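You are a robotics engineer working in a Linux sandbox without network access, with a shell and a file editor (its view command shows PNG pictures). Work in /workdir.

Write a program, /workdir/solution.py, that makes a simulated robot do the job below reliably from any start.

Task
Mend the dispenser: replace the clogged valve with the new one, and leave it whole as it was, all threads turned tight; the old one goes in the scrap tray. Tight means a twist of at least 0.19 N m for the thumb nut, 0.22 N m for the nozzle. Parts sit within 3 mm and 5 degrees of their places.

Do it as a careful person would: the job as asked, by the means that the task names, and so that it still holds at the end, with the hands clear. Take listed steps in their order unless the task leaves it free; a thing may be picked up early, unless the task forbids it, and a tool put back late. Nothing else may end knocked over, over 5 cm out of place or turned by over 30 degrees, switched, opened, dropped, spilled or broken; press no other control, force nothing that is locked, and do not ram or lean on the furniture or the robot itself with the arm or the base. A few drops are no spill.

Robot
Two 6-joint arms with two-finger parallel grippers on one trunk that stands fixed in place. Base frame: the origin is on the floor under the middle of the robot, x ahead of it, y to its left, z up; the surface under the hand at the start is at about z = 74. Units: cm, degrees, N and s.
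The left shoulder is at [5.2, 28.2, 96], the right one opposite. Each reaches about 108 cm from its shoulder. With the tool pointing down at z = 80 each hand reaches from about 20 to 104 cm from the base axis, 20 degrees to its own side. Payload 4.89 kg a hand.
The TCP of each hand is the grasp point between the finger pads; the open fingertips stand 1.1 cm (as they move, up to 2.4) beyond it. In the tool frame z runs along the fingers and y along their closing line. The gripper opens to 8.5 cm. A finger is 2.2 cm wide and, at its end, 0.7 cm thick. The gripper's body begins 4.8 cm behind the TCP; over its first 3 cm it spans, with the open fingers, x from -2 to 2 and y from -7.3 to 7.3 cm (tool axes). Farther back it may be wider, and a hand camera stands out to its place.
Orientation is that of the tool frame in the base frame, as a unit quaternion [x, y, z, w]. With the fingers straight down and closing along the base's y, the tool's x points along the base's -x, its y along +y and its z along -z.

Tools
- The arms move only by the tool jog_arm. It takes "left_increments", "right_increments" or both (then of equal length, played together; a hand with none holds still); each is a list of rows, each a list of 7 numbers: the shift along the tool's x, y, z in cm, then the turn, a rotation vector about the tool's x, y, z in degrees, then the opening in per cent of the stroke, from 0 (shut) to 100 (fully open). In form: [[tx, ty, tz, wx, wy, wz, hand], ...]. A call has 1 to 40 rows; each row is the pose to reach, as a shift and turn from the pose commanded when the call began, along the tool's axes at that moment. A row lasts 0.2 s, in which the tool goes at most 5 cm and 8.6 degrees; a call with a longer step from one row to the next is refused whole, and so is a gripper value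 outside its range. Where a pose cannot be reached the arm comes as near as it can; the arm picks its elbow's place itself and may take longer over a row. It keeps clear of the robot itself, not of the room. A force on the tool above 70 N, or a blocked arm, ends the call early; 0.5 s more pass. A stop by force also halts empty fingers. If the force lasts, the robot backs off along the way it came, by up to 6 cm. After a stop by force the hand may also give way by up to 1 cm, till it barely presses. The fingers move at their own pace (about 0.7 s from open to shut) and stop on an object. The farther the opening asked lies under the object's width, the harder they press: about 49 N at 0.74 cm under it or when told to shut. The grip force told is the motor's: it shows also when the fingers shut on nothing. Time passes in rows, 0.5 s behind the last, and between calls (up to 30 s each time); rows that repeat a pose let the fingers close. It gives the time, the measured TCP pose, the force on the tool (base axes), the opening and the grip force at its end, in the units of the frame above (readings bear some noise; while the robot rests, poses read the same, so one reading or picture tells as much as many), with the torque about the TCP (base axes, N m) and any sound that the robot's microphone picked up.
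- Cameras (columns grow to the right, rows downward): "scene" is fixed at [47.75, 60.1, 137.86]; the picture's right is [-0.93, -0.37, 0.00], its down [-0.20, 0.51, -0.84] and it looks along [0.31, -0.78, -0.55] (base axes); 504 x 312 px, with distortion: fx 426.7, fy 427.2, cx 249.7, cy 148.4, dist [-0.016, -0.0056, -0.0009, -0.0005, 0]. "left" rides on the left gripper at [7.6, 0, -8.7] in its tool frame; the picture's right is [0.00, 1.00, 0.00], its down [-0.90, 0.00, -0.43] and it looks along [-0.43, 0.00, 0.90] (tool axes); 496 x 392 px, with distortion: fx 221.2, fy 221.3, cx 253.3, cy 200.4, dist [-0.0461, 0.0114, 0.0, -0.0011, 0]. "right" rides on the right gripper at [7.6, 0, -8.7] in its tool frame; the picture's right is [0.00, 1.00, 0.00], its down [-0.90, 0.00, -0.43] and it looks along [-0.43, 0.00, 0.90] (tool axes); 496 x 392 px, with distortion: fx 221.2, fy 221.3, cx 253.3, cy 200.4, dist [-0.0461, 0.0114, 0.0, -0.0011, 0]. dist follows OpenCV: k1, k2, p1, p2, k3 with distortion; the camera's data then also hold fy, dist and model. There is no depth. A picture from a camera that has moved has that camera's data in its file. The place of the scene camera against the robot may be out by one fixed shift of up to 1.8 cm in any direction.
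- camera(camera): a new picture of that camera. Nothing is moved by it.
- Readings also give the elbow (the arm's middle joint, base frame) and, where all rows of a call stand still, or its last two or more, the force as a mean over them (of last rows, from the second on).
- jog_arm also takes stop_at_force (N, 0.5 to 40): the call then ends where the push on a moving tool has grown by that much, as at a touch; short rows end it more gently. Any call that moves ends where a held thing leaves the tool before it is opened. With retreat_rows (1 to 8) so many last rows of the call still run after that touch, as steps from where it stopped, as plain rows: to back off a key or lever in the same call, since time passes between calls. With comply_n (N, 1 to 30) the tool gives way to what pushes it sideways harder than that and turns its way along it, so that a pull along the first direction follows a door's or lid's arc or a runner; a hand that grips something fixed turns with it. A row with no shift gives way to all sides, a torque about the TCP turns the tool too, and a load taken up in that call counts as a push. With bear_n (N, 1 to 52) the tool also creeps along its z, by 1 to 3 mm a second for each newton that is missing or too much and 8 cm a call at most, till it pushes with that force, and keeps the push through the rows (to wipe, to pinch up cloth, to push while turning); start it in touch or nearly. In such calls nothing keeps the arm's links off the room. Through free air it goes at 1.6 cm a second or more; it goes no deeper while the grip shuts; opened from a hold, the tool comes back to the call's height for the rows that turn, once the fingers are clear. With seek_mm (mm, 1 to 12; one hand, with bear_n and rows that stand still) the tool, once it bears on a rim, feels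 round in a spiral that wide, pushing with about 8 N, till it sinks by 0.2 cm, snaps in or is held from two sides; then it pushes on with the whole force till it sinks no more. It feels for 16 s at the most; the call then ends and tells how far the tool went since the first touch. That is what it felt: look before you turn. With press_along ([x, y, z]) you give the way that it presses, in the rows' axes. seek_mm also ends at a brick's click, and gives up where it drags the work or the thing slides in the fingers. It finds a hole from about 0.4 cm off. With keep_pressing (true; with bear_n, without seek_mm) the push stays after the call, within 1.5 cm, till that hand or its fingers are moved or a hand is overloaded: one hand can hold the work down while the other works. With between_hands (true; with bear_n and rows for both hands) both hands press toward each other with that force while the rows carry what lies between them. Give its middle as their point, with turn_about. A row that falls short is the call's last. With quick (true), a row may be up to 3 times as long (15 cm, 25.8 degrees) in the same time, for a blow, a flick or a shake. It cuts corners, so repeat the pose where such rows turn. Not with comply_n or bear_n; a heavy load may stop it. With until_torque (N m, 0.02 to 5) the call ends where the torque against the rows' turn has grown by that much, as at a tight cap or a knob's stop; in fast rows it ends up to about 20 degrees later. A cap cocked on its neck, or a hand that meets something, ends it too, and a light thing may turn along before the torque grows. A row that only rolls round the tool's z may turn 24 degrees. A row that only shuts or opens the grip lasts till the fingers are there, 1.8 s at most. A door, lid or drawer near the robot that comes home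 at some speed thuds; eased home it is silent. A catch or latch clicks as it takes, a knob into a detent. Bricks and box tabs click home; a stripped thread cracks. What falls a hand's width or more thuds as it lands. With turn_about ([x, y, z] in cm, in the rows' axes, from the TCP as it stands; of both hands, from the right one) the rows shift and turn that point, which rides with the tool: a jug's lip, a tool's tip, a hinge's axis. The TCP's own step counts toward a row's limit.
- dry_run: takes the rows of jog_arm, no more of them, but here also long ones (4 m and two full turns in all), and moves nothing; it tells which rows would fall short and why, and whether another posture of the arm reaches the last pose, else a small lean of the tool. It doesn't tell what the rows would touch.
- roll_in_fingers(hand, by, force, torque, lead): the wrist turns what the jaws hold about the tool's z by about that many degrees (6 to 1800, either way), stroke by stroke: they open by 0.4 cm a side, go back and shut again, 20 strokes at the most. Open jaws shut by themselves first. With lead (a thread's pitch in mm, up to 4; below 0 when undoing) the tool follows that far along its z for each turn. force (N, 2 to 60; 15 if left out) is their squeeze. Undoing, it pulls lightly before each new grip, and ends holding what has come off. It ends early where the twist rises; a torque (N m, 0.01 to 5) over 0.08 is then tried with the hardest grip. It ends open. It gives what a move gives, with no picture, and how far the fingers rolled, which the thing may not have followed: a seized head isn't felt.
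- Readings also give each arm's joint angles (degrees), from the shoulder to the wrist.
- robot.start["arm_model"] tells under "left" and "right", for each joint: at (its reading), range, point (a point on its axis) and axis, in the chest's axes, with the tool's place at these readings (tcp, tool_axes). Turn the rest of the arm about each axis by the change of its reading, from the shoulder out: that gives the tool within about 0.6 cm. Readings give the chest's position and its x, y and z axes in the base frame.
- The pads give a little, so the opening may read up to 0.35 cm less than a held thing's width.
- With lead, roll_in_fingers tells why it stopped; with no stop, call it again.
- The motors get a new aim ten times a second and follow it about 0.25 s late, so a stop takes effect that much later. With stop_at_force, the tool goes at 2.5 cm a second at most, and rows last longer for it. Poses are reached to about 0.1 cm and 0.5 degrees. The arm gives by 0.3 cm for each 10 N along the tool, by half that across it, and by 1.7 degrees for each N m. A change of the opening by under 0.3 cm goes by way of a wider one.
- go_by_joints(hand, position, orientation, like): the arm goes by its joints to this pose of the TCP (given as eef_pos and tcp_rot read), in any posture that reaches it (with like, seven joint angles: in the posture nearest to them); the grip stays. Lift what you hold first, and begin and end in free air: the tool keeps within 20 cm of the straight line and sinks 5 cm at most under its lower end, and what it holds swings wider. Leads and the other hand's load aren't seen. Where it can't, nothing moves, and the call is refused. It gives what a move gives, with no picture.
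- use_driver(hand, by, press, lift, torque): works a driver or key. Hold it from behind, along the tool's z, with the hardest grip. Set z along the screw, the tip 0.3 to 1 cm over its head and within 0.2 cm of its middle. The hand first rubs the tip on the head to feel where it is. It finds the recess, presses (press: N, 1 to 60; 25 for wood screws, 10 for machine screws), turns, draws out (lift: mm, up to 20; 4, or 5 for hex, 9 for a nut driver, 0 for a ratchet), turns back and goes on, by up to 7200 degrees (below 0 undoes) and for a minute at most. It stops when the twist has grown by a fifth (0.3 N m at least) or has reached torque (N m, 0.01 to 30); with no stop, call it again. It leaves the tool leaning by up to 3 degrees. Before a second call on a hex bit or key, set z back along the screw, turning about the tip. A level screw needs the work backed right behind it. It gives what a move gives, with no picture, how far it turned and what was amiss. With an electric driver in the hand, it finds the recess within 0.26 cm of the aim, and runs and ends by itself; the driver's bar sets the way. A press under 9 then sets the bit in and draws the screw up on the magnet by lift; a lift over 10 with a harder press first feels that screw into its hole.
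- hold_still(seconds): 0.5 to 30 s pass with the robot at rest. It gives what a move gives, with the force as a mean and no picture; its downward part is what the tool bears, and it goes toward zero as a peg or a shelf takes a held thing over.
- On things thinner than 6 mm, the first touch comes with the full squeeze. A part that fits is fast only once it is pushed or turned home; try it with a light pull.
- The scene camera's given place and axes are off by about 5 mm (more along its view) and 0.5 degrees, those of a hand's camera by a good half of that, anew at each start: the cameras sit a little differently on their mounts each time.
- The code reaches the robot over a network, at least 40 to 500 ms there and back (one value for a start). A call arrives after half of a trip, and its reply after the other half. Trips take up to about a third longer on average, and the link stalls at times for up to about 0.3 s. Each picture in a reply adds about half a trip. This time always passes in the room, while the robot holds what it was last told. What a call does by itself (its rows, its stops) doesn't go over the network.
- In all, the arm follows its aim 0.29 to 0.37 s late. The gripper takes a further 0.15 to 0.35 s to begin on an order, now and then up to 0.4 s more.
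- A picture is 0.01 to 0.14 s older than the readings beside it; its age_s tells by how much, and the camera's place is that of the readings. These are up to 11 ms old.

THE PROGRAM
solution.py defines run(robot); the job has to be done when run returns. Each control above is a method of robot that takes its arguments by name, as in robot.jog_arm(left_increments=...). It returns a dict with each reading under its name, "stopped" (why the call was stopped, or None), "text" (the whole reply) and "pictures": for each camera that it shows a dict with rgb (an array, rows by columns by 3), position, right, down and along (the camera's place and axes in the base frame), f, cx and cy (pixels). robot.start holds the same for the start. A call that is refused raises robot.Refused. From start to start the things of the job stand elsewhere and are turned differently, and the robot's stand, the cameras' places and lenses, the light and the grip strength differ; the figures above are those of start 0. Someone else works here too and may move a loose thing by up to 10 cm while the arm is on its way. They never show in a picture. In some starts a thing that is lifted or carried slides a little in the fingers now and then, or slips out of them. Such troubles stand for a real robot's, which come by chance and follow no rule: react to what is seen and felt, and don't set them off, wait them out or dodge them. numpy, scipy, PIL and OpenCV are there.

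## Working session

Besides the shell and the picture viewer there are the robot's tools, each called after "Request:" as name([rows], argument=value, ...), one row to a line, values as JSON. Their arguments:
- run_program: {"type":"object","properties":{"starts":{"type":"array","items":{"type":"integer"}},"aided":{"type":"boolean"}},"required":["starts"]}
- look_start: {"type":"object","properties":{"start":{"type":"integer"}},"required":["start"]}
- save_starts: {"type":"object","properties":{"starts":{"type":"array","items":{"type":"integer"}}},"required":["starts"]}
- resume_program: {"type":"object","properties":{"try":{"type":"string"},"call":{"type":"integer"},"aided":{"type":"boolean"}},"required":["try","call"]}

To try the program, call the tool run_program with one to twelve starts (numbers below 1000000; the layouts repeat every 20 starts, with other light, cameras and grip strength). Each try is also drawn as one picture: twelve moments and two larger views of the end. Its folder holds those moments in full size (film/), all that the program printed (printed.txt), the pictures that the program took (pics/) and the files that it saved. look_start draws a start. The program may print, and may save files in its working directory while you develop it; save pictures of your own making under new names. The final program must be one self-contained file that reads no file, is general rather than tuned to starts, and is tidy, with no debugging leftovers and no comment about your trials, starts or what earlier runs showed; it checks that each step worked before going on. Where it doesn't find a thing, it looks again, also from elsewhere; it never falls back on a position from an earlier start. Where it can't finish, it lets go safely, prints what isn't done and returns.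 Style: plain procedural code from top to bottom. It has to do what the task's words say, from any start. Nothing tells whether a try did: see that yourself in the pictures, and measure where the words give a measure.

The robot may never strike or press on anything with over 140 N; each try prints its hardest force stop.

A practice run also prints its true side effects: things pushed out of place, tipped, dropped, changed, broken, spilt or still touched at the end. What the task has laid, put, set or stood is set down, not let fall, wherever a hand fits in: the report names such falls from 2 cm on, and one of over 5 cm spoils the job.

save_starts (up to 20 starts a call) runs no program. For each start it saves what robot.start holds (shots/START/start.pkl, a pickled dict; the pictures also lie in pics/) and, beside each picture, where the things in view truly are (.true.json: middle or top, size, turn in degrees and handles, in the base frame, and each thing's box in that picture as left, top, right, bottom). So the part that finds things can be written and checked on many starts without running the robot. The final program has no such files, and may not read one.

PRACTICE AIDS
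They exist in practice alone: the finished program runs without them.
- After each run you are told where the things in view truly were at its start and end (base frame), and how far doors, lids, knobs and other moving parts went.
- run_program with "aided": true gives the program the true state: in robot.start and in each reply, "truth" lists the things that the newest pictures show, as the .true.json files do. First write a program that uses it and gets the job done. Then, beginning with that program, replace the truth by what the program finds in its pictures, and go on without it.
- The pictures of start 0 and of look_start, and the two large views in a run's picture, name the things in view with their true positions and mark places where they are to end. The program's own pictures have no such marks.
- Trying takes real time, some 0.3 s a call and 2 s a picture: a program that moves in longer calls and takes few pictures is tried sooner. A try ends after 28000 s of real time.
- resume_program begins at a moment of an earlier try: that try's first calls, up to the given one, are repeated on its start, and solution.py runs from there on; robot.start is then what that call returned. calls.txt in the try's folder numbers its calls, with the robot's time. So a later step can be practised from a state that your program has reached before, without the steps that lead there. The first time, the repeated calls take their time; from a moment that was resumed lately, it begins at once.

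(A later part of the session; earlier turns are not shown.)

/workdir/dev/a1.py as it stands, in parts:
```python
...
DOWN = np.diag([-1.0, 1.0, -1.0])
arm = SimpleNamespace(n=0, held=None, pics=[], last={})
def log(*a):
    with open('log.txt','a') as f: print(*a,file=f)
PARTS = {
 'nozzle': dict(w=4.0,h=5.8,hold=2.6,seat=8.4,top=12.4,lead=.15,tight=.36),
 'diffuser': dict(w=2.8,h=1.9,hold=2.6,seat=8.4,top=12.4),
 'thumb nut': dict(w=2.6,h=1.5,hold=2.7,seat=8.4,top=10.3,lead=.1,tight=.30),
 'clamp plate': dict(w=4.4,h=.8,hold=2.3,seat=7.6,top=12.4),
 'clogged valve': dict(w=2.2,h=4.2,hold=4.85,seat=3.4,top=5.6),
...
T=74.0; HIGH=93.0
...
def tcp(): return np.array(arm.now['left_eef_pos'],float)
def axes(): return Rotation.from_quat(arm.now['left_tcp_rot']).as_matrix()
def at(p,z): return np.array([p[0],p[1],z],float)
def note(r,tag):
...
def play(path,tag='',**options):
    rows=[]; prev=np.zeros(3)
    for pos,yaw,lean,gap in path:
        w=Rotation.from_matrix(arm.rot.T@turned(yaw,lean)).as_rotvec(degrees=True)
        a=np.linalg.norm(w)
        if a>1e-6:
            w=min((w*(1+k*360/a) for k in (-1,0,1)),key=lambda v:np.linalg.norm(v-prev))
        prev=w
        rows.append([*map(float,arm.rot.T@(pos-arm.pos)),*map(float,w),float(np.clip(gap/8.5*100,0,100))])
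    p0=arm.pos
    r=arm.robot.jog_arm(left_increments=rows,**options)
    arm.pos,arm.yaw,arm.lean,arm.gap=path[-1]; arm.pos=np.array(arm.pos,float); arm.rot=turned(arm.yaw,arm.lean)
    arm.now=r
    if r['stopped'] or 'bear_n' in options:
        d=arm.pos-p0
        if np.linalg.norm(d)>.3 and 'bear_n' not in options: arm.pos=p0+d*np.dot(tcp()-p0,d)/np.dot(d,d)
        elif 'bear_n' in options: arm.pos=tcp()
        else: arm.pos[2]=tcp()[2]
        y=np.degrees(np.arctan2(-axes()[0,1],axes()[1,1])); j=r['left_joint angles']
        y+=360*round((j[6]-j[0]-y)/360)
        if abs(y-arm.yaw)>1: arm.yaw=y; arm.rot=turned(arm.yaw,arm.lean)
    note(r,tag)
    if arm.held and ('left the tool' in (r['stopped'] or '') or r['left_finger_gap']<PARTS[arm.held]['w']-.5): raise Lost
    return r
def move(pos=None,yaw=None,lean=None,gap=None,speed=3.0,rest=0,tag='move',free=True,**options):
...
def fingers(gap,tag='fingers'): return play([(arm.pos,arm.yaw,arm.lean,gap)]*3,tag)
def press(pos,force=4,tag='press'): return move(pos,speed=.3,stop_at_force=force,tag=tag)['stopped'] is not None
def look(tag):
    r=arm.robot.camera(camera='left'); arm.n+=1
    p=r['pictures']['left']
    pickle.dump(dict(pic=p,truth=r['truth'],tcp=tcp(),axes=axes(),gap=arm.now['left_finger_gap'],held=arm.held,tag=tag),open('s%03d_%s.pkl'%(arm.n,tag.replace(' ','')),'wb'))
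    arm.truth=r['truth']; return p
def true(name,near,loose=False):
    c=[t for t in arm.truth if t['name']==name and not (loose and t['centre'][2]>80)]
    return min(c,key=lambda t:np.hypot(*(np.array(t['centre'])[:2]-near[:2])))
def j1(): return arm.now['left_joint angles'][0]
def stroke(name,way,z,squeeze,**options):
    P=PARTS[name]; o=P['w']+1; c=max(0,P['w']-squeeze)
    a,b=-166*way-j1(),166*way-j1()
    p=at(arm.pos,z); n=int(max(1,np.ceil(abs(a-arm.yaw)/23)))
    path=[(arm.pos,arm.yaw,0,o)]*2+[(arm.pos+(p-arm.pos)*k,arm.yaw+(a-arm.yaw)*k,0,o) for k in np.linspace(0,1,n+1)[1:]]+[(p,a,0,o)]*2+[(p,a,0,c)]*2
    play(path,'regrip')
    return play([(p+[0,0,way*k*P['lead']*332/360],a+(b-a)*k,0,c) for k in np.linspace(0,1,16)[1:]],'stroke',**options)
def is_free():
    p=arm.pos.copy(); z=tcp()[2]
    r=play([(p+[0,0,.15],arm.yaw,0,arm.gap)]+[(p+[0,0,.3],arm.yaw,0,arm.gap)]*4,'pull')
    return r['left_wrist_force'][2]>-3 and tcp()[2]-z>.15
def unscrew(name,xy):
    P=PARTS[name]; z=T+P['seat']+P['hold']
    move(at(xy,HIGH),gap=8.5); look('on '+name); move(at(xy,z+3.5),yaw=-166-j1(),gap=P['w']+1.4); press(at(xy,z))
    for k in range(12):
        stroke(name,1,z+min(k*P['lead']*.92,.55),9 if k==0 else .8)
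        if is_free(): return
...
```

```bash
cd /workdir; cat dev/mont.py; cat dev/lg.sh; ls runs/013_start0 runs/013_start0/pics | head -120; tail -20 runs/013_start0/log.txt | cut -c1-260
```

```text
import sys,cv2,numpy as np
out=sys.argv[1]; cols=int(sys.argv[2]); sc=float(sys.argv[3]); rot=sys.argv[4]=='1'
ims=[cv2.imread(f) for f in sys.argv[5:]]
ims=[cv2.resize(i[::-1,::-1] if rot else i,None,fx=sc,fy=sc,interpolation=cv2.INTER_CUBIC) for i in ims]
H=max(i.shape[0] for i in ims); W=max(i.shape[1] for i in ims)
ims=[cv2.copyMakeBorder(i,0,H-i.shape[0],0,W-i.shape[1],0) for i in ims]
for i,f in zip(ims,sys.argv[5:]): cv2.putText(i,f.split('/')[-1][:-4],(5,18),0,0.6,(0,255,255),2)
while len(ims)%cols: ims.append(ims[0]*0)
cv2.imwrite(out,np.vstack([np.hstack(ims[i:i+cols]) for i in range(0,len(ims),cols)]))
#!/bin/bash
# usage: lg.sh runprefix pattern width
for d in /workdir/runs/$1*; do echo == $(basename $d); grep -E "$2" $d/log.txt | sed -E "s/'size': \[[^]]*\], //g; s/, 'foot_top_z[^}]*//g; s/stopped in row/row/; s/\(left hand\)//; s/the force on the tool changed by[a-z ;]*/FORCE /; s/the torque grew[a-z ;]*/TORQUE /; s/'(name|centre)': //g; s/ +/ /g" | cut -c1-${3:-200}; done
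runs/013_start0:
calls.txt
film
film.png
log.txt
pics
printed.txt
s003_survey.pkl
s005_disp.pkl
s007_disp.pkl
s009_disp.pkl
s012_onnozzle.pkl
s028_heldnozzle.pkl
s031_carrynozzle.pkl
s037_laidnozzle.pkl
s039_ondiffuser.pkl
s046_helddiffuser.pkl
s048_carrydiffuser.pkl
s054_laiddiffuser.pkl
s056_onthumbnut.pkl
s084_heldthumbnut.pkl
s087_carrythumbnut.pkl
s093_laidthumbnut.pkl
s095_onthumbnut.pkl
s123_heldthumbnut.pkl
s126_carrythumbnut.pkl
s132_laidthumbnut.pkl
s135_onclampplate.pkl
s142_heldclampplate.pkl
s144_carryclampplate.pkl
s150_laidclampplate.pkl
s153_survey.pkl
s156_oncloggedvalve.pkl
s163_heldcloggedvalve.pkl
s166_tray.pkl
s169_tray.pkl
s175_scrapped.pkl
s178_findnewvalve.pkl
s180_nearnewvalve.pkl
s187_heldnewvalve.pkl
solution.py

runs/013_start0/pics:
000_left.json
000_left.png
000_right.json
000_right.png
000_scene.json
000_scene.png
004_left.json
004_left.png
006_left.json
006_left.png
009_left.json
009_left.png
011_left.json
011_left.png
015_left.json
015_left.png
038_left.json
038_left.png
042_left.json
042_left.png
049_left.json
049_left.png
052_left.json
052_left.png
061_left.json
061_left.png
063_left.json
063_left.png
071_left.json
071_left.png
073_left.json
073_left.png
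110_left.json
110_left.png
113_left.json
113_left.png
120_left.json
120_left.png
122_left.json
122_left.png
156_left.json
156_left.png
159_left.json
159_left.png
166_left.json
166_left.png
169_left.json
169_left.png
177_left.json
177_left.png
179_left.json
179_left.png
185_left.json
185_left.png
189_left.json
189_left.png
192_left.json
192_left.png
199_left.json
199_left.png
203_left.json
203_left.png
206_left.json
206_left.png
212_left.json
212_left.png
215_left.json
215_left.png
218_left.json
218_left.png
225_left.json
225_left.png
164 move 391.0 [73.03  3.18 93.02] y-37 e [ 0.01 -0.03  0.02] F [-0.2, 1.2, 0.1] Tz -0.01 g 2.18 48.8   INHAND clogged valve [ 0.03 -0.    2.72] tilt 0 yaw -0
165 move 393.7 [ 82.78 -15.61  92.99] y-37 e [-0.02 -0.01 -0.01] F [0.5, 0.3, -1.0] Tz 0.0 g 2.18 48.9   INHAND clogged valve [0.04 0.04 2.73] tilt 19 yaw -0
167 move 395.5 [ 82.77 -15.61  93.02] y-37 e [-0.02 -0.01  0.02] F [0.0, 0.6, -0.7] Tz -0.03 g 2.18 49.0   INHAND clogged valve [0.04 0.04 2.76] tilt 19 yaw -0
168 move 397.2 [ 82.77 -15.61  93.02] y-37 e [-0.03 -0.01  0.02] F [-0.6, -0.8, -0.5] Tz 0.0 g 2.18 49.1   INHAND clogged valve [0.04 0.04 2.76] tilt 19 yaw -0
170 move 399.4 [ 82.05 -15.    80.66] y-37 e [ 0.05  0.   -0.04] F [0.2, 0.2, 0.1] Tz 0.01 g 2.18 49.2   INHAND clogged valve [ 0.08 -0.01  2.69] tilt 20 yaw -0
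171 press 401.5 [ 82.05 -14.98  79.25] y-37 e [ 0.04  0.02 -0.  ] F [-0.4, -0.1, 1.3] Tz -0.01 g 2.18 48.3 stopped in row 7 (left hand): the force on the tool changed by as much as w  INHAND clogged valve [-0.01  0.03  2.71] tilt 20 yaw -0
172 fingers 403.2 [ 82.05 -14.98  79.25] y-37 e [ 0.04  0.02 -0.  ] F [-0.9, 0.2, -0.5] Tz 0.02 g 4.05 0.0   
173 move 405.5 [ 82.02 -14.93  92.96] y-37 e [ 0.02  0.07 -0.04] F [-1.0, 0.7, 0.1] Tz 0.0 g 4.05 0.0   
174 fingers 407.3 [ 82.01 -14.92  92.98] y-37 e [ 0.    0.06 -0.01] F [-0.2, -0.1, 0.0] Tz -0.03 g 8.52 0.0   
   SCRAP {'name': 'clogged valve', 'centre': [83.4, -16.0, 76.5], 'size': [2.2, 2.2, 4.2], 'yaw': -37.0, 'tilt': 0, 'foot_top_z': [74.4, 78.6]} [ 82.8 -15.6]
176 move 409.9 [73.11  0.04 92.94] y-37 e [ 0.11  0.04 -0.06] F [0.3, -0.4, 0.4] Tz 0.01 g 8.52 0.1   
177 move 412.8 [92.28 16.3  92.95] y0 e [-1.02 -0.8  -0.05] F [0.5, 0.4, -0.6] Tz 0.02 g 8.52 0.2  ['left hand out of reach, approached as far as the arm can: row 11 (row 11: joint 3 at its end (1 is at the shoulder); short by 1.1 cm and 1.0 degrees)'] 
179 move 414.9 [92.54 16.59 83.89] y0 e [-0.76 -0.51  0.04] F [-0.7, 0.1, 0.6] Tz -0.01 g 4.22 0.0   
181 move 416.7 [92.83 16.69 80.36] y0 e [-0.47 -0.41  0.01] F [0.3, -0.1, 0.9] Tz 0.02 g 4.22 0.0   
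182 press 418.5 [92.95 16.84 78.84] y0 e [-0.35 -0.26 -0.01] F [-0.8, 0.2, -0.2] Tz 0.01 g 4.22 0.1   
183 fingers 420.4 [92.88 16.81 78.87] y0 e [-0.31 -0.21  0.02] F [0.4, -1.2, 1.3] Tz 0.03 g 2.22 49.1   
184 fingers 421.7 [92.88 16.82 78.87] y0 e [-0.31 -0.2   0.02] F [-0.7, -0.6, 2.0] Tz -0.01 g 2.22 48.7   INHAND new valve [-0.31 -0.02  2.77] tilt 0 yaw 39
185 lift 423.4 [92.97 16.84 80.31] y0 e [-0.22 -0.18 -0.04] F [-0.8, -0.3, -0.4] Tz 0.04 g 2.22 49.5   INHAND new valve [-0.24 -0.04  2.81] tilt 0 yaw 39
186 lift 425.8 [92.6  16.9  92.95] y0 e [-0.59 -0.12 -0.05] F [0.2, -0.1, 0.5] Tz -0.02 g 2.22 48.7   INHAND new valve [-0.28  0.01  2.75] tilt 0 yaw 39
188 move 426.9 [92.61 16.92 92.95] y-90 e [-0.41 -0.07 -0.03] F [1.3, 0.7, 0.0] Tz 0.02 g 2.22 49.1  ['left hand out of reach, approached as far as the arm can: row 1 (row 1: joint 3 at its end (1 is at the shoulder); short by 0.3 cm and 7.0 degrees)'] INHAND 
```

View /workdir/start0/pics/000_scene.png

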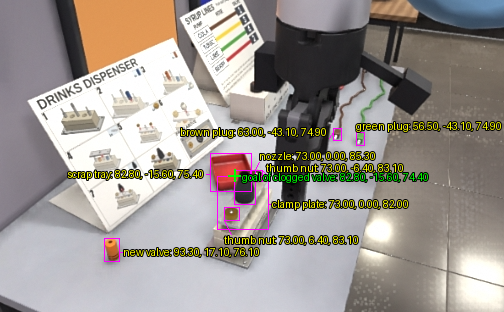

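```bash
cd /workdir; p=runs/013_start0/pics; python3 dev/mont.py /tmp/m.png 4 0.9 1 $p/004_left.png $p/006_left.png $p/009_left.png $p/011_left.png $p/038_left.png $p/052_left.png $p/063_left.png $p/110_left.png $p/169_left.png $p/177_left.png $p/189_left.png $p/192_left.png $p/199_left.png $p/206_left.png $p/215_left.png $p/218_left.png
```

```text
(no output)
```

View /tmp/m.png

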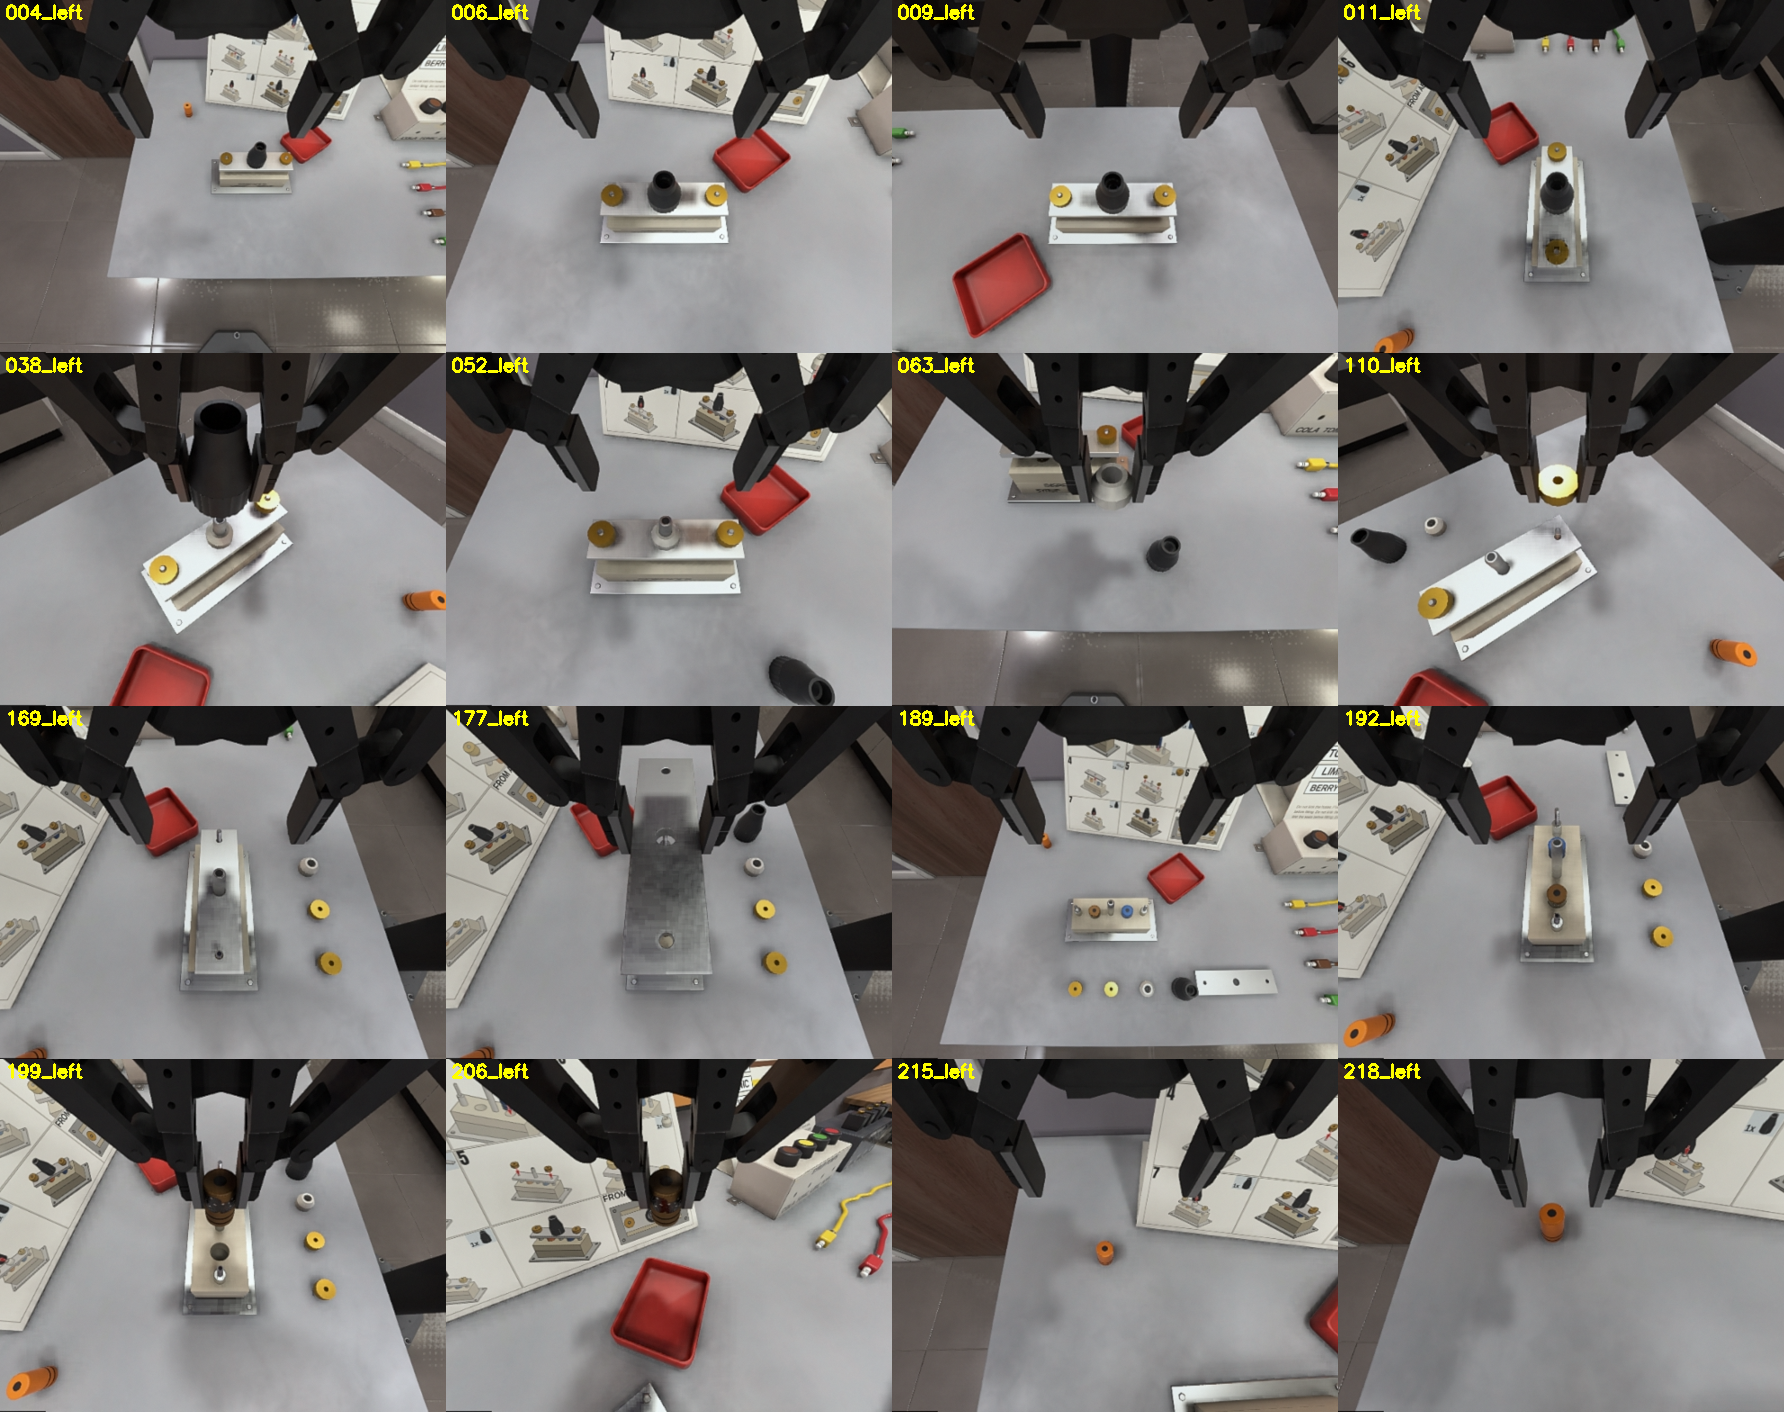

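```bash
cd /workdir; python3 - <<'E'
s=open('dev/a1.py').read()
s=s.replace("""    if r['stopped'] or 'bear_n' in options:
""","""    if 'out of reach' in r['text']:
        arm.pos=tcp(); arm.rot=axes(); arm.lean=float(np.degrees(np.arcsin(axes()[2,0])))
        y=np.degrees(np.arctan2(-axes()[0,1],axes()[1,1])); arm.yaw=y+360*round((arm.yaw-y)/360)
    elif r['stopped'] or 'bear_n' in options:
""")
a=s.index('def unscrew'); 
s=s[:a]+'''def posture(xy,yaw=0):
    v=np.array(xy[:2])-[6,42]; rho=np.linalg.norm(v)
    if rho<87: return yaw,0.
    return float(np.degrees(np.arctan2(v[1],v[0]))),float(-np.degrees(np.arcsin(np.clip((rho-87)/24,0,.7))))
def travel(p,yaw,lean=0.,gap=None):
    if abs(arm.lean)>.1 and abs(yaw-arm.yaw)>30:
        v=arm.pos[:2]-[6,42]; move(at([6,42]+v*min(1,84/np.linalg.norm(v)),arm.pos[2]),lean=lean if arm.held else 0)
    if abs(lean)>.1 and abs(yaw-arm.yaw)>30: move(yaw=yaw)
    move(p,yaw=yaw,lean=lean,gap=gap)
def unscrew(name,xy,z=None):
    P=PARTS[name]; z=T+P['seat']+P['hold'] if z is None else z; z0=T+P['seat']+P['hold']
    travel(at(xy,HIGH),0,gap=8.5); look('on '+name); move(at(xy,z+3.5),yaw=-166-j1(),gap=P['w']+1.4); press(at(xy,z))
    for k in range(12):
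        stroke(name,1,min(z+k*P['lead']*.92,z0+.55),9 if k==0 else .8)
        if is_free(): return
def lift(name):
    P=PARTS[name]; arm.held=name; arm.upright=arm.lean; fingers(0)
    move(at(arm.pos,max(arm.pos[2]+1.5,T+P['top']+P['hold']+.5 if arm.pos[2]>81 else 0)),speed=.4,tag='lift',free=False,stop_at_force=8); move(at(arm.pos,HIGH),tag='lift'); look('held '+name)
def set_down(name,xy,yaw=0,floor=0):
    P=PARTS[name]; travel(at(xy,HIGH),yaw,arm.upright); look('carry '+name); move(at(xy,T+floor+P['hold']+1.5)); press(at(xy,T+floor+P['hold']-1),3)
    arm.held=None; fingers(P['w']+1.6); move(at(xy,HIGH)); fingers(8.5); look('laid '+name); log('   LAID',true(name,xy))
def fetch(name,xy):
    P=PARTS[name]
    for k in range(4):
        yaw,lean=posture(xy)
        travel(at(xy,HIGH),yaw,lean,8.5); look('find '+name); t=true(name,xy)
        if np.hypot(*(np.array(t['centre'])[:2]-xy[:2]))>.6: log('   MOVED',name,xy,t)
        xy=np.array(t['centre'][:2]); yaw,lean=posture(xy); z=t['centre'][2]-P['h']/2
        if 8<t['tilt']<172: log('   TOPPLED',t); raise SystemExit
        if name=='clamp plate': yaw=(t['yaw']+180)%180-180+0.0; yaw=yaw if yaw>-170 else yaw+180
        travel(at(xy,z+P['hold']+5),yaw,lean,P['w']+2); look('near '+name); t=true(name,xy)
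        if np.hypot(*(np.array(t['centre'])[:2]-xy[:2]))>.3: log('   MOVED',name,xy,t); xy=np.array(t['centre'][:2]); move(at(arm.pos,HIGH)); continue
        move(at(xy,z+P['hold']+1.5))
        if press(at(xy,z+P['hold'])): log('   BUMP'); move(at(xy,HIGH)); continue
        r=fingers(0)
        if abs(r['left_finger_gap']-P['w'])<.35: lift(name); return
        log('   MISSED'); fingers(P['w']+2); move(at(xy,HIGH))
    raise SystemExit
def insert(name,xy,yaw,stop):
    P=PARTS[name]; z0=T+P['top']+P['hold']; z1=T+P['seat']+P['hold']+stop
    travel(at(xy,HIGH),yaw,arm.upright); look('over '+name); move(at(xy,z0+1.2)); look('above '+name)
    for k in range(4):
        press(at(xy,z1-1),5,'insert')
        if tcp()[2]<z1+.45: return
        log('   BLOCKED',name,tcp()[2]-z1); look('blocked '+name)
        play([(arm.pos,arm.yaw,arm.lean,arm.gap)]*2,'seek',bear_n=6,seek_mm=4); xy=tcp()[:2]
        if tcp()[2]<z1+.45: return
    log('   FAILED insert'); raise SystemExit
def leave(name):
    arm.held=None; fingers(PARTS[name]['w']+1.2); move(at(arm.pos,HIGH),speed=2); fingers(8.5); look('fitted '+name); log('   FITTED',true(name,arm.pos))
def screw(name,xy):
    P=PARTS[name]; insert(name,xy,166-j1(),.6 if name=='thumb nut' else .35)
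    p=at(xy,arm.pos[2]-.1); a=arm.yaw
    play([(p-[0,0,k*P['lead']*.92],a-332*k,0,0) for k in np.linspace(0,1,16)[1:]],'first',until_torque=.15)
    if is_free(): log('   NOT ENGAGED')
    arm.held=None
    z=T+P['seat']+P['hold']
    for k in range(9):
        r=stroke(name,-1,z+.15,.6,until_torque=.1)
        log('      ',true_now(name))
        if r['stopped']: break
    if name=='thumb nut' and xy[1]>arm.D[1]:
        r=arm.robot.roll_in_fingers(hand='left',by=90,torque=P['tight'],lead=P['lead']*10,force=25); note(r,'roll'); arm.pos=tcp(); arm.rot=axes(); j=r['left_joint angles']; arm.yaw=j[6]-j[0]; arm.gap=P['w']+1
        log('      ',true_now(name))
    else:
        fingers(P['w']+1); move(yaw=0,free=False); log('      ',true_now(name))
        fingers(0)
        for k in range(3):
            p=arm.pos; a=arm.yaw
            play([(p,a-1.5*k,0,0) for k in range(1,21)],'tighten',until_torque=P['tight']); log('      ',true_now(name))
            r=arm.robot.hold_still(seconds=.6); note(r,'still')
            if r['left_ft_torque'][2]>P['tight']*.8: break
    leave(name)
def true_now(name):
    arm.truth=arm.now['truth']; t=true(name,arm.pos); return t['centre'],t['yaw'],t['tilt']
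def lost(name):
    p=tcp(); log('   LOST',name); arm.held=None; note(arm.robot.hold_still(seconds=1),'still'); look('lost '+name); log('   LIES',true(name,p))
    fingers(max(arm.gap,PARTS[name]['w']+1.5)); move(at(arm.pos,HIGH+5)); fingers(8.5); look('lost '+name); travel(at(arm.D+[-3,0],110),0); look('lost '+name)
    c=[t for t in arm.truth if t['name']==name]; log('   LIES',c)
    if not c: raise SystemExit
    return np.array(true(name,p)['centre'])
def run(robot):
    arm.robot=robot; arm.now=robot.start; arm.pos=tcp(); arm.rot=axes(); arm.yaw=arm.lean=0.; arm.gap=8.5; arm.spot={}; arm.truth=robot.start['truth']
    d=DOWN.T@(np.array([42,-58,115])-robot.start['right_eef_pos'])
    note(robot.jog_arm(right_increments=[[*map(float,d*k),0,0,0,100] for k in np.linspace(0,1,14)[1:]]),'right')
    move([60,8,112]); look('survey')
    D=arm.D=np.array(true('nozzle',arm.pos)['centre'][:2]); V=np.array(true('new valve',arm.pos)['centre'][:2])
    move(at(D,104)); look('disp')
    move(at(D+[0,3],94)); look('disp'); move(yaw=-90); look('disp'); move(yaw=-180); look('disp'); move(yaw=90); look('disp'); move(yaw=0)
    spots=[D+[-14,y] for y in (-14,-7,0,7,14,21,-21)]; spots=[s for s in spots if np.linalg.norm(s-V)>8.5]
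    L,R=D+[0,6.4],D+[0,-6.4]
    def take(name,xy,yaw=0,z=None):
        P=PARTS[name]
        if 'lead' in P: unscrew(name,xy,z)
        else:
            travel(at(xy,HIGH),yaw,gap=8.5); look('on '+name); move(at(xy,T+P['top']+P['hold']+1),gap=P['w']+1.4); press(at(xy,T+P['seat']+P['hold'])); fingers(0)
        lift(name)
    def job(name,home,src,yaw,then):
        P=PARTS[name]; z=None
        for k in range(4):
            try:
                if src is None: take(name,home,yaw,z)
                else: fetch(name,src)
                return then()
            except Lost:
                c=lost(name)
                if np.linalg.norm(c[:2]-home)<.5 and c[2]>78: src=None; z=c[2]-P['h']/2+P['hold']
                else: src=c[:2]
        raise SystemExit
    try:
        for name,home,spot in (('nozzle',D,spots[0]),('diffuser',D,spots[1]),('thumb nut',L,spots[2]),('thumb nut',R,spots[3])):
            job(name,home,None,0,lambda:set_down(name,spot))
        pp=D+[-13,-27]
        tray=np.array(true('scrap tray',D)['centre'][:2])
        if np.linalg.norm(tray-pp)<14: pp=D+[-18,-27]
        job('clamp plate',D,None,-90,lambda:set_down('clamp plate',pp,-90))
        move(at(D+[-3,0],110),yaw=0); look('survey')
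        def scrap():
            tray=np.array(true('scrap tray',D)['centre'][:2])
            for k in range(2):
                v=tray-[6,42]; rho=np.linalg.norm(v); yaw=np.degrees(np.arctan2(v[1],v[0])); lean=-np.degrees(np.arcsin(np.clip((rho-88)/24,0,.7)))
                move(yaw=yaw); move(at(tray,HIGH),lean=lean); look('tray'); tray=np.array(true('scrap tray',D)['centre'][:2])
            xy=tray-v/rho*3*np.sin(np.radians(-lean))
            move(at(xy,T+6.7)); press(at(xy,T+3),3); arm.held=None; fingers(4); move(at(xy,HIGH)); fingers(8.5); look('scrapped'); log('   SCRAP',true('clogged valve',xy),tray); move(at(D,HIGH),lean=0)
        job('clogged valve',D+[0,3.2],None,-90,scrap)
        def on(name,xy,yaw):
            if 'lead' in PARTS[name]: screw(name,xy)
            else: insert(name,xy,yaw,0); leave(name)
        for name,src,home,yaw in (('new valve',V,D+[0,3.2],-90),('clamp plate',pp,D,-90),('thumb nut',spots[3],L,0),('thumb nut',spots[2],R,0),('diffuser',spots[1],D,0),('nozzle',spots[0],D,0)):
            job(name,home,src,yaw,lambda:on(name,home,yaw))
        move(at(D+[-3,0],110),yaw=0); look('survey')
        print('done')
    except SystemExit: print('gave up')
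'''
open('dev/a2.py','w').write(s)
E
cp dev/a2.py solution.py; python3 -c "import solution"
```

```text
(no output)
```

Request:
run_program(starts=[0,1,2,4,6,7,8,9,10,11,12,13], aided=true)

```text
start 0: the program ran to its end; ended at 521 s after 248 calls; force stops 0; side effects: none; picture: runs/014_start0/film.png
truly, at the start (base frame, cm): new valve middle [93.3, 17.1, 76.1], turned 40.0 degrees; clamp plate middle [73.0, 0.0, 82.0], turned -90.0 degrees; thumb nut middle [73.0, 6.4, 83.1], turned -90.0 degrees; thumb nut middle [73.0, -6.4, 83.1], turned -90.0 degrees; nozzle middle [73.0, 0.0, 85.3], turned -90.0 degrees; scrap top [82.8, -15.6, 74.4], turned -55.0 degrees; brown plug middle [63.0, -43.1, 74.9], turned 0.0 degrees; red plug middle [69.5, -43.1, 74.9], turned 0.0 degrees; green plug middle [56.5, -43.1, 74.9], turned 0.0 degrees; yellow plug middle [76.0, -43.1, 74.9], turned 0.0 degrees; scrap tray middle [82.8, -15.6, 75.4], turned -55.0 degrees
truly, at the end (base frame, cm): new valve middle [73.0, 3.3, 79.5], turned -34.0 degrees; clamp plate middle [73.0, 0.0, 82.0], turned -90.0 degrees; diffuser middle [59.2, -7.1, 74.9], turned -90.0 degrees; thumb nut middle [58.9, 0.0, 74.7], turned -73.0 degrees; thumb nut middle [60.4, 6.7, 75.3], turned -105.0 degrees; nozzle middle [59.0, -14.0, 76.9], turned 44.0 degrees; clogged valve middle [83.3, -16.0, 76.5], turned -37.0 degrees; scrap top [82.8, -15.6, 74.4], turned -55.0 degrees; scrap tray middle [82.8, -15.6, 75.4], turned -55.0 degrees; green plug middle [56.5, -43.1, 74.9], turned 0.0 degrees
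gave up

start 1: the program ran to its end; ended at 854 s after 364 calls; force stops 0; side effects: none; picture: runs/014_start1/film.png
truly, at the start (base frame, cm): new valve middle [73.2, 25.3, 76.1], turned -159.0 degrees; clamp plate middle [73.0, 5.0, 82.0], turned -90.0 degrees; thumb nut middle [73.0, 11.4, 83.1], turned -90.0 degrees; thumb nut middle [73.0, -1.4, 83.1], turned -90.0 degrees; nozzle middle [73.0, 5.0, 85.3], turned -90.0 degrees; scrap top [85.1, -6.3, 74.4], turned -124.0 degrees; green plug middle [56.5, -38.1, 74.9], turned 0.0 degrees; brown plug middle [63.0, -38.1, 74.9], turned 0.0 degrees; red plug middle [69.5, -38.1, 74.9], turned 0.0 degrees; yellow plug middle [76.0, -38.1, 74.9], turned 0.0 degrees
truly, at the end (base frame, cm): clamp plate middle [72.9, 5.0, 82.0], turned -90.0 degrees; thumb nut middle [73.0, -1.4, 83.1], turned 46.0 degrees; thumb nut middle [73.0, 11.4, 83.1], turned 55.0 degrees; nozzle middle [73.0, 5.0, 85.3], turned 154.0 degrees; clogged valve middle [85.5, -6.6, 76.5], turned -31.0 degrees; scrap top [85.1, -6.3, 74.4], turned -124.0 degrees; scrap tray middle [85.1, -6.3, 75.4], turned -124.0 degrees
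done

start 2: the program ran to its end; ended at 923 s after 399 calls; force stops 0; side effects: none; picture: runs/014_start2/film.png
truly, at the start (base frame, cm): new valve middle [73.7, 30.2, 76.1], turned -32.0 degrees; clamp plate middle [68.0, 10.0, 82.0], turned -90.0 degrees; thumb nut middle [68.0, 16.4, 83.1], turned -90.0 degrees; thumb nut middle [68.0, 3.6, 83.1], turned -90.0 degrees; nozzle middle [68.0, 10.0, 85.3], turned -90.0 degrees; scrap top [62.4, -7.9, 74.4], turned -110.0 degrees; scrap tray middle [62.4, -7.9, 75.4], turned -110.0 degrees; green plug middle [51.5, -33.1, 74.9], turned 0.0 degrees; brown plug middle [58.0, -33.1, 74.9], turned 0.0 degrees; red plug middle [64.5, -33.1, 74.9], turned 0.0 degrees; yellow plug middle [71.0, -33.1, 74.9], turned 0.0 degrees
truly, at the end (base frame, cm): clamp plate middle [67.9, 10.0, 82.0], turned -90.0 degrees; thumb nut middle [68.0, 3.6, 83.1], turned 44.0 degrees; thumb nut middle [68.0, 16.4, 83.1], turned -177.0 degrees; nozzle middle [68.0, 10.0, 85.3], turned 165.0 degrees; clogged valve middle [62.4, -7.9, 76.5], turned -42.0 degrees; scrap top [62.4, -7.9, 74.4], turned -110.0 degrees; scrap tray middle [62.4, -7.9, 75.4], turned -110.0 degrees; leaflet middle [96.9, -1.1, 87.3], turned -81.0 degrees
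done

start 4: the program ran to its end; ended at 958 s after 377 calls; force stops 0; side effects: none; picture: runs/014_start4/film.png
truly, at the start (base frame, cm): water valve middle [73.0, 6.8, 79.5], turned -90.0 degrees; new valve middle [82.0, 18.3, 76.1], turned -61.0 degrees; clamp plate middle [73.0, 10.0, 82.0], turned -90.0 degrees; thumb nut middle [73.0, 16.4, 83.1], turned -90.0 degrees; thumb nut middle [73.0, 3.6, 83.1], turned -90.0 degrees; nozzle middle [73.0, 10.0, 85.3], turned -90.0 degrees; clogged valve middle [73.0, 13.2, 79.5], turned -90.0 degrees; scrap top [73.1, -8.5, 74.4], turned 80.0 degrees; brown plug middle [63.0, -33.1, 74.9], turned 0.0 degrees; green plug middle [56.5, -33.1, 74.9], turned 0.0 degrees; red plug middle [69.5, -33.1, 74.9], turned 0.0 degrees; yellow plug middle [76.0, -33.1, 74.9], turned 0.0 degrees; scrap tray middle [73.1, -8.5, 75.4], turned 80.0 degrees
truly, at the end (base frame, cm): water valve middle [73.0, 6.8, 79.5], turned -90.0 degrees; new valve middle [73.0, 13.2, 79.5], turned -151.0 degrees; clamp plate middle [73.1, 10.0, 82.0], turned -90.0 degrees; thumb nut middle [73.0, 3.6, 83.1], turned 53.0 degrees; thumb nut middle [73.0, 16.4, 83.1], turned 57.0 degrees; nozzle middle [73.0, 10.0, 85.3], turned 156.0 degrees; clogged valve middle [72.9, -8.4, 76.5], turned -37.0 degrees; scrap top [73.1, -8.5, 74.4], turned 80.0 degrees; scrap tray middle [73.1, -8.5, 75.4], turned 80.0 degrees; leaflet middle [103.9, 11.7, 87.3], turned -98.0 degrees
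done

start 6: the program ran to its end; ended at 835 s after 364 calls; force stops 0; side effects: none; picture: runs/014_start6/film.png
truly, at the start (base frame, cm): new valve middle [77.2, -4.7, 76.1], turned -179.0 degrees; clamp plate middle [68.0, 5.0, 82.0], turned -90.0 degrees; thumb nut middle [68.0, 11.4, 83.1], turned -90.0 degrees; thumb nut middle [68.0, -1.4, 83.1], turned -90.0 degrees; nozzle middle [68.0, 5.0, 85.3], turned -90.0 degrees; scrap top [73.3, -19.1, 74.4], turned -96.0 degrees; brown plug middle [58.0, -38.1, 74.9], turned 0.0 degrees; green plug middle [51.5, -38.1, 74.9], turned 0.0 degrees; red plug middle [64.5, -38.1, 74.9], turned 0.0 degrees; scrap tray middle [73.3, -19.1, 75.4], turned -96.0 degrees; yellow plug middle [71.0, -38.1, 74.9], turned 0.0 degrees
truly, at the end (base frame, cm): clamp plate middle [67.9, 4.9, 82.0], turned -90.0 degrees; thumb nut middle [68.0, -1.4, 83.1], turned 48.0 degrees; thumb nut middle [68.0, 11.4, 83.1], turned 47.0 degrees; nozzle middle [68.0, 5.0, 85.3], turned 164.0 degrees; clogged valve middle [73.5, -19.3, 76.5], turned -42.0 degrees; scrap top [73.3, -19.1, 74.4], turned -96.0 degrees; leaflet middle [95.7, -5.3, 87.3], turned -88.0 degrees; scrap tray middle [73.3, -19.1, 75.4], turned -96.0 degrees
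done

start 7: the program ran to its end; ended at 847 s after 358 calls; force stops 0; side effects: none; picture: runs/014_start7/film.png
truly, at the start (base frame, cm): new valve middle [63.6, 19.9, 76.1], turned 138.0 degrees; clamp plate middle [68.0, 0.0, 82.0], turned -90.0 degrees; thumb nut middle [68.0, 6.4, 83.1], turned -90.0 degrees; thumb nut middle [68.0, -6.4, 83.1], turned -90.0 degrees; nozzle middle [68.0, 0.0, 85.3], turned -90.0 degrees; scrap top [72.5, -23.5, 74.4], turned -88.0 degrees; scrap tray middle [72.5, -23.5, 75.4], turned -88.0 degrees; green plug middle [51.5, -43.1, 74.9], turned 0.0 degrees; brown plug middle [58.0, -43.1, 74.9], turned 0.0 degrees; red plug middle [64.5, -43.1, 74.9], turned 0.0 degrees; yellow plug middle [71.0, -43.1, 74.9], turned 0.0 degrees
truly, at the end (base frame, cm): clamp plate middle [68.0, -0.1, 82.0], turned -90.0 degrees; thumb nut middle [68.0, -6.4, 83.1], turned 40.0 degrees; thumb nut middle [68.0, 6.4, 83.1], turned 46.0 degrees; nozzle middle [68.0, 0.0, 85.3], turned 161.0 degrees; clogged valve middle [73.2, -24.0, 76.5], turned -28.0 degrees; scrap top [72.5, -23.4, 74.4], turned -88.0 degrees; leaflet middle [95.6, 1.3, 87.3], turned -79.0 degrees; scrap tray middle [72.5, -23.4, 75.4], turned -88.0 degrees; green plug middle [51.5, -43.1, 74.9], turned 0.0 degrees
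done

start 8: the program ran to its end; ended at 768 s after 354 calls; force stops 3, the hardest at 107 N; side effects: dh nut1 on the floor; picture: runs/014_start8/film.png
truly, at the start (base frame, cm): new valve middle [69.6, 31.9, 76.1], turned -78.0 degrees; clamp plate middle [68.0, 10.0, 82.0], turned -90.0 degrees; thumb nut middle [68.0, 16.4, 83.1], turned -90.0 degrees; thumb nut middle [68.0, 3.6, 83.1], turned -90.0 degrees; nozzle middle [68.0, 10.0, 85.3], turned -90.0 degrees; scrap top [66.6, -9.7, 74.4], turned -66.0 degrees; scrap tray middle [66.6, -9.7, 75.4], turned -66.0 degrees; green plug middle [51.5, -33.1, 74.9], turned 0.0 degrees; brown plug middle [58.0, -33.1, 74.9], turned 0.0 degrees; red plug middle [64.5, -33.1, 74.9], turned 0.0 degrees
truly, at the end (base frame, cm): clamp plate middle [68.0, 10.1, 82.0], turned -90.0 degrees; diffuser middle [54.0, 3.1, 74.9], turned -90.0 degrees; thumb nut middle [68.0, 16.4, 83.2], turned -166.0 degrees; nozzle middle [54.1, -4.0, 76.9], turned 36.0 degrees; clogged valve middle [66.6, -9.7, 76.5], turned -40.0 degrees; scrap top [66.6, -9.7, 74.4], turned -66.0 degrees; scrap tray middle [66.6, -9.7, 75.4], turned -66.0 degrees; leaflet middle [94.0, -0.7, 87.3], turned -99.0 degrees
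gave up

start 9: the program ran to its end; ended at 476 s after 188 calls; force stops 0; side effects: none; picture: runs/014_start9/film.png
truly, at the start (base frame, cm): new valve middle [77.4, 4.5, 76.1], turned -78.0 degrees; clamp plate middle [68.0, 0.0, 82.0], turned -90.0 degrees; thumb nut middle [68.0, 6.4, 83.1], turned -90.0 degrees; thumb nut middle [68.0, -6.4, 83.1], turned -90.0 degrees; nozzle middle [68.0, 0.0, 85.3], turned -90.0 degrees; scrap top [69.8, -18.6, 74.4], turned -87.0 degrees; yellow plug middle [71.0, -43.1, 74.9], turned 0.0 degrees; red plug middle [64.5, -43.1, 74.9], turned 0.0 degrees; brown plug middle [58.0, -43.1, 74.9], turned 0.0 degrees; scrap tray middle [69.8, -18.6, 75.4], turned -87.0 degrees; green plug middle [51.5, -43.1, 74.9], turned 0.0 degrees
truly, at the end (base frame, cm): water valve middle [68.0, -3.2, 79.5], turned -90.0 degrees; new valve middle [77.4, 4.5, 76.1], turned -78.0 degrees; clamp plate middle [62.7, -13.4, 74.8], turned -85.0 degrees; diffuser middle [54.1, -7.0, 74.9], turned -90.0 degrees; thumb nut middle [54.0, 0.0, 74.7], turned -73.0 degrees; thumb nut middle [54.0, 7.0, 74.7], turned -72.0 degrees; nozzle middle [54.0, -14.1, 76.9], turned 45.0 degrees; scrap top [70.1, -18.6, 74.4], turned -87.0 degrees; scrap tray middle [70.1, -18.6, 75.4], turned -87.0 degrees; red plug middle [64.5, -43.1, 74.9], turned 0.0 degrees; brown plug middle [58.0, -43.1, 74.9], turned 0.0 degrees; yellow plug middle [71.0, -43.1, 74.9], turned 0.0 degrees; green plug middle [51.5, -43.1, 74.9], turned 0.0 degrees; leaflet middle [97.9, 2.3, 87.3], turned -81.0 degrees
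gave up

start 10: the program ran to its end; ended at 910 s after 395 calls; force stops 0; side effects: none; picture: runs/014_start10/film.png
truly, at the start (base frame, cm): new valve middle [74.4, 18.0, 76.1], turned 9.0 degrees; clamp plate middle [78.0, 5.0, 82.0], turned -90.0 degrees; thumb nut middle [78.0, 11.4, 83.1], turned -90.0 degrees; thumb nut middle [78.0, -1.4, 83.1], turned -90.0 degrees; nozzle middle [78.0, 5.0, 85.3], turned -90.0 degrees; scrap top [85.0, -14.7, 74.4], turned -78.0 degrees; green plug middle [61.5, -38.1, 74.9], turned 0.0 degrees; brown plug middle [68.0, -38.1, 74.9], turned 0.0 degrees
truly, at the end (base frame, cm): clamp plate middle [78.0, 5.0, 82.0], turned -90.0 degrees; thumb nut middle [78.0, -1.4, 83.1], turned 73.0 degrees; thumb nut middle [78.0, 11.4, 83.1], turned 144.0 degrees; nozzle middle [78.0, 5.0, 85.3], turned 159.0 degrees; clogged valve middle [86.0, -15.3, 76.5], turned -28.0 degrees; scrap top [85.0, -14.7, 74.4], turned -78.0 degrees; scrap tray middle [85.0, -14.7, 75.4], turned -78.0 degrees; leaflet middle [109.4, 1.8, 87.3], turned -84.0 degrees
done

start 11: the program ran to its end; ended at 819 s after 358 calls; force stops 0; side effects: none; picture: runs/014_start11/film.png
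truly, at the start (base frame, cm): new valve middle [78.6, -1.2, 76.1], turned -120.0 degrees; clamp plate middle [63.0, 0.0, 82.0], turned -90.0 degrees; thumb nut middle [63.0, 6.4, 83.1], turned -90.0 degrees; thumb nut middle [63.0, -6.4, 83.1], turned -90.0 degrees; nozzle middle [63.0, 0.0, 85.3], turned -90.0 degrees; scrap top [64.2, -20.9, 74.4], turned -96.0 degrees; scrap tray middle [64.2, -20.9, 75.4], turned -96.0 degrees; brown plug middle [53.0, -43.1, 74.9], turned 0.0 degrees; green plug middle [46.5, -43.1, 74.9], turned 0.0 degrees
truly, at the end (base frame, cm): clamp plate middle [63.0, 0.0, 82.0], turned -90.0 degrees; thumb nut middle [63.0, -6.4, 83.1], turned 40.0 degrees; thumb nut middle [63.0, 6.4, 83.1], turned 53.0 degrees; nozzle middle [63.0, 0.0, 85.3], turned 158.0 degrees; clogged valve middle [64.2, -20.9, 76.5], turned -48.0 degrees; scrap top [64.2, -20.9, 74.4], turned -96.0 degrees; scrap tray middle [64.2, -20.9, 75.4], turned -96.0 degrees; green plug middle [46.5, -43.1, 74.9], turned 0.0 degrees; leaflet middle [94.6, -4.2, 87.3], turned -96.0 degrees; brown plug middle [53.0, -43.1, 74.9], turned 0.0 degrees
done

start 12: the program ran to its end; ended at 852 s after 382 calls; force stops 0; side effects: none; picture: runs/014_start12/film.png
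truly, at the start (base frame, cm): new valve middle [80.6, 19.5, 76.1], turned -111.0 degrees; clamp plate middle [58.0, 0.0, 82.0], turned -90.0 degrees; thumb nut middle [58.0, 6.4, 83.1], turned -90.0 degrees; thumb nut middle [58.0, -6.4, 83.1], turned -90.0 degrees; nozzle middle [58.0, 0.0, 85.3], turned -90.0 degrees; scrap top [59.0, -18.3, 74.4], turned -103.0 degrees; yellow plug middle [61.0, -43.1, 74.9], turned 0.0 degrees; red plug middle [54.5, -43.1, 74.9], turned 0.0 degrees; scrap tray middle [59.0, -18.3, 75.4], turned -103.0 degrees; brown plug middle [48.0, -43.1, 74.9], turned 0.0 degrees; green plug middle [41.5, -43.1, 74.9], turned 0.0 degrees; leaflet middle [81.3, -7.8, 87.3], turned -88.0 degrees
truly, at the end (base frame, cm): clamp plate middle [58.0, 0.0, 82.0], turned -90.0 degrees; thumb nut middle [58.0, -6.4, 83.1], turned 37.0 degrees; thumb nut middle [58.0, 6.4, 83.1], turned 52.0 degrees; nozzle middle [58.0, 0.0, 85.3], turned 155.0 degrees; clogged valve middle [59.0, -18.4, 76.5], turned -49.0 degrees; scrap top [59.0, -18.3, 74.4], turned -103.0 degrees; leaflet middle [81.5, -8.2, 87.3], turned -89.0 degrees; scrap tray middle [59.0, -18.3, 75.4], turned -103.0 degrees; green plug middle [41.5, -43.1, 74.9], turned 0.0 degrees; brown plug middle [48.0, -43.1, 74.9], turned 0.0 degrees; red plug middle [54.5, -43.1, 74.9], turned 0.0 degrees
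truly, parts that move: door lever turns from 0 (shut) to 40 (open) degrees: -0 at the start, -0 to -0 on the way, -0 at the end
done

start 13: the program crashed; ended at 408 s after 136 calls; force stops 0; side effects: none; picture: runs/014_start13/film.png
truly, at the start (base frame, cm): water valve middle [58.0, 1.8, 79.5], turned -90.0 degrees; new valve middle [50.4, 16.0, 76.1], turned 115.0 degrees; clamp plate middle [58.0, 5.0, 82.0], turned -90.0 degrees; thumb nut middle [58.0, 11.4, 83.1], turned -90.0 degrees; thumb nut middle [58.0, -1.4, 83.1], turned -90.0 degrees; nozzle middle [58.0, 5.0, 85.3], turned -90.0 degrees; clogged valve middle [58.0, 8.2, 79.5], turned -90.0 degrees; scrap top [58.5, -15.1, 74.4], turned -57.0 degrees; scrap tray middle [58.5, -15.1, 75.4], turned -57.0 degrees; leaflet middle [86.9, 8.0, 87.3], turned -84.0 degrees; red plug middle [54.5, -38.1, 74.9], turned 0.0 degrees; brown plug middle [48.0, -38.1, 74.9], turned 0.0 degrees; yellow plug middle [61.0, -38.1, 74.9], turned 0.0 degrees; green plug middle [41.5, -38.1, 74.9], turned 0.0 degrees
truly, at the end (base frame, cm): water valve middle [58.0, 1.8, 79.5], turned -90.0 degrees; new valve middle [50.4, 16.0, 76.1], turned 115.0 degrees; clamp plate middle [58.0, 5.0, 82.0], turned -90.0 degrees; diffuser middle [44.2, -2.0, 74.9], turned -90.0 degrees; thumb nut middle [43.9, 5.0, 74.7], turned -74.0 degrees; thumb nut middle [44.0, 26.1, 74.7], turned -66.0 degrees; nozzle middle [44.1, -9.0, 76.9], turned 44.0 degrees; clogged valve middle [58.0, 8.2, 79.5], turned -90.0 degrees; scrap top [58.5, -15.1, 74.4], turned -57.0 degrees; green plug middle [41.5, -38.1, 74.9], turned 0.0 degrees; brown plug middle [48.0, -38.1, 74.9], turned 0.0 degrees
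Traceback (most recent call last):
  File "solution.py", line 219, in run
    tray=np.array(true('scrap tray',D)['centre'][:2])
                  ~~~~^^^^^^^^^^^^^^^^
  File "solution.py", line 93, in true
    return min(c,key=lambda t:np.hypot(*(np.array(t['centre'])[:2]-near[:2])))
ValueError: min() iterable argument is empty
```

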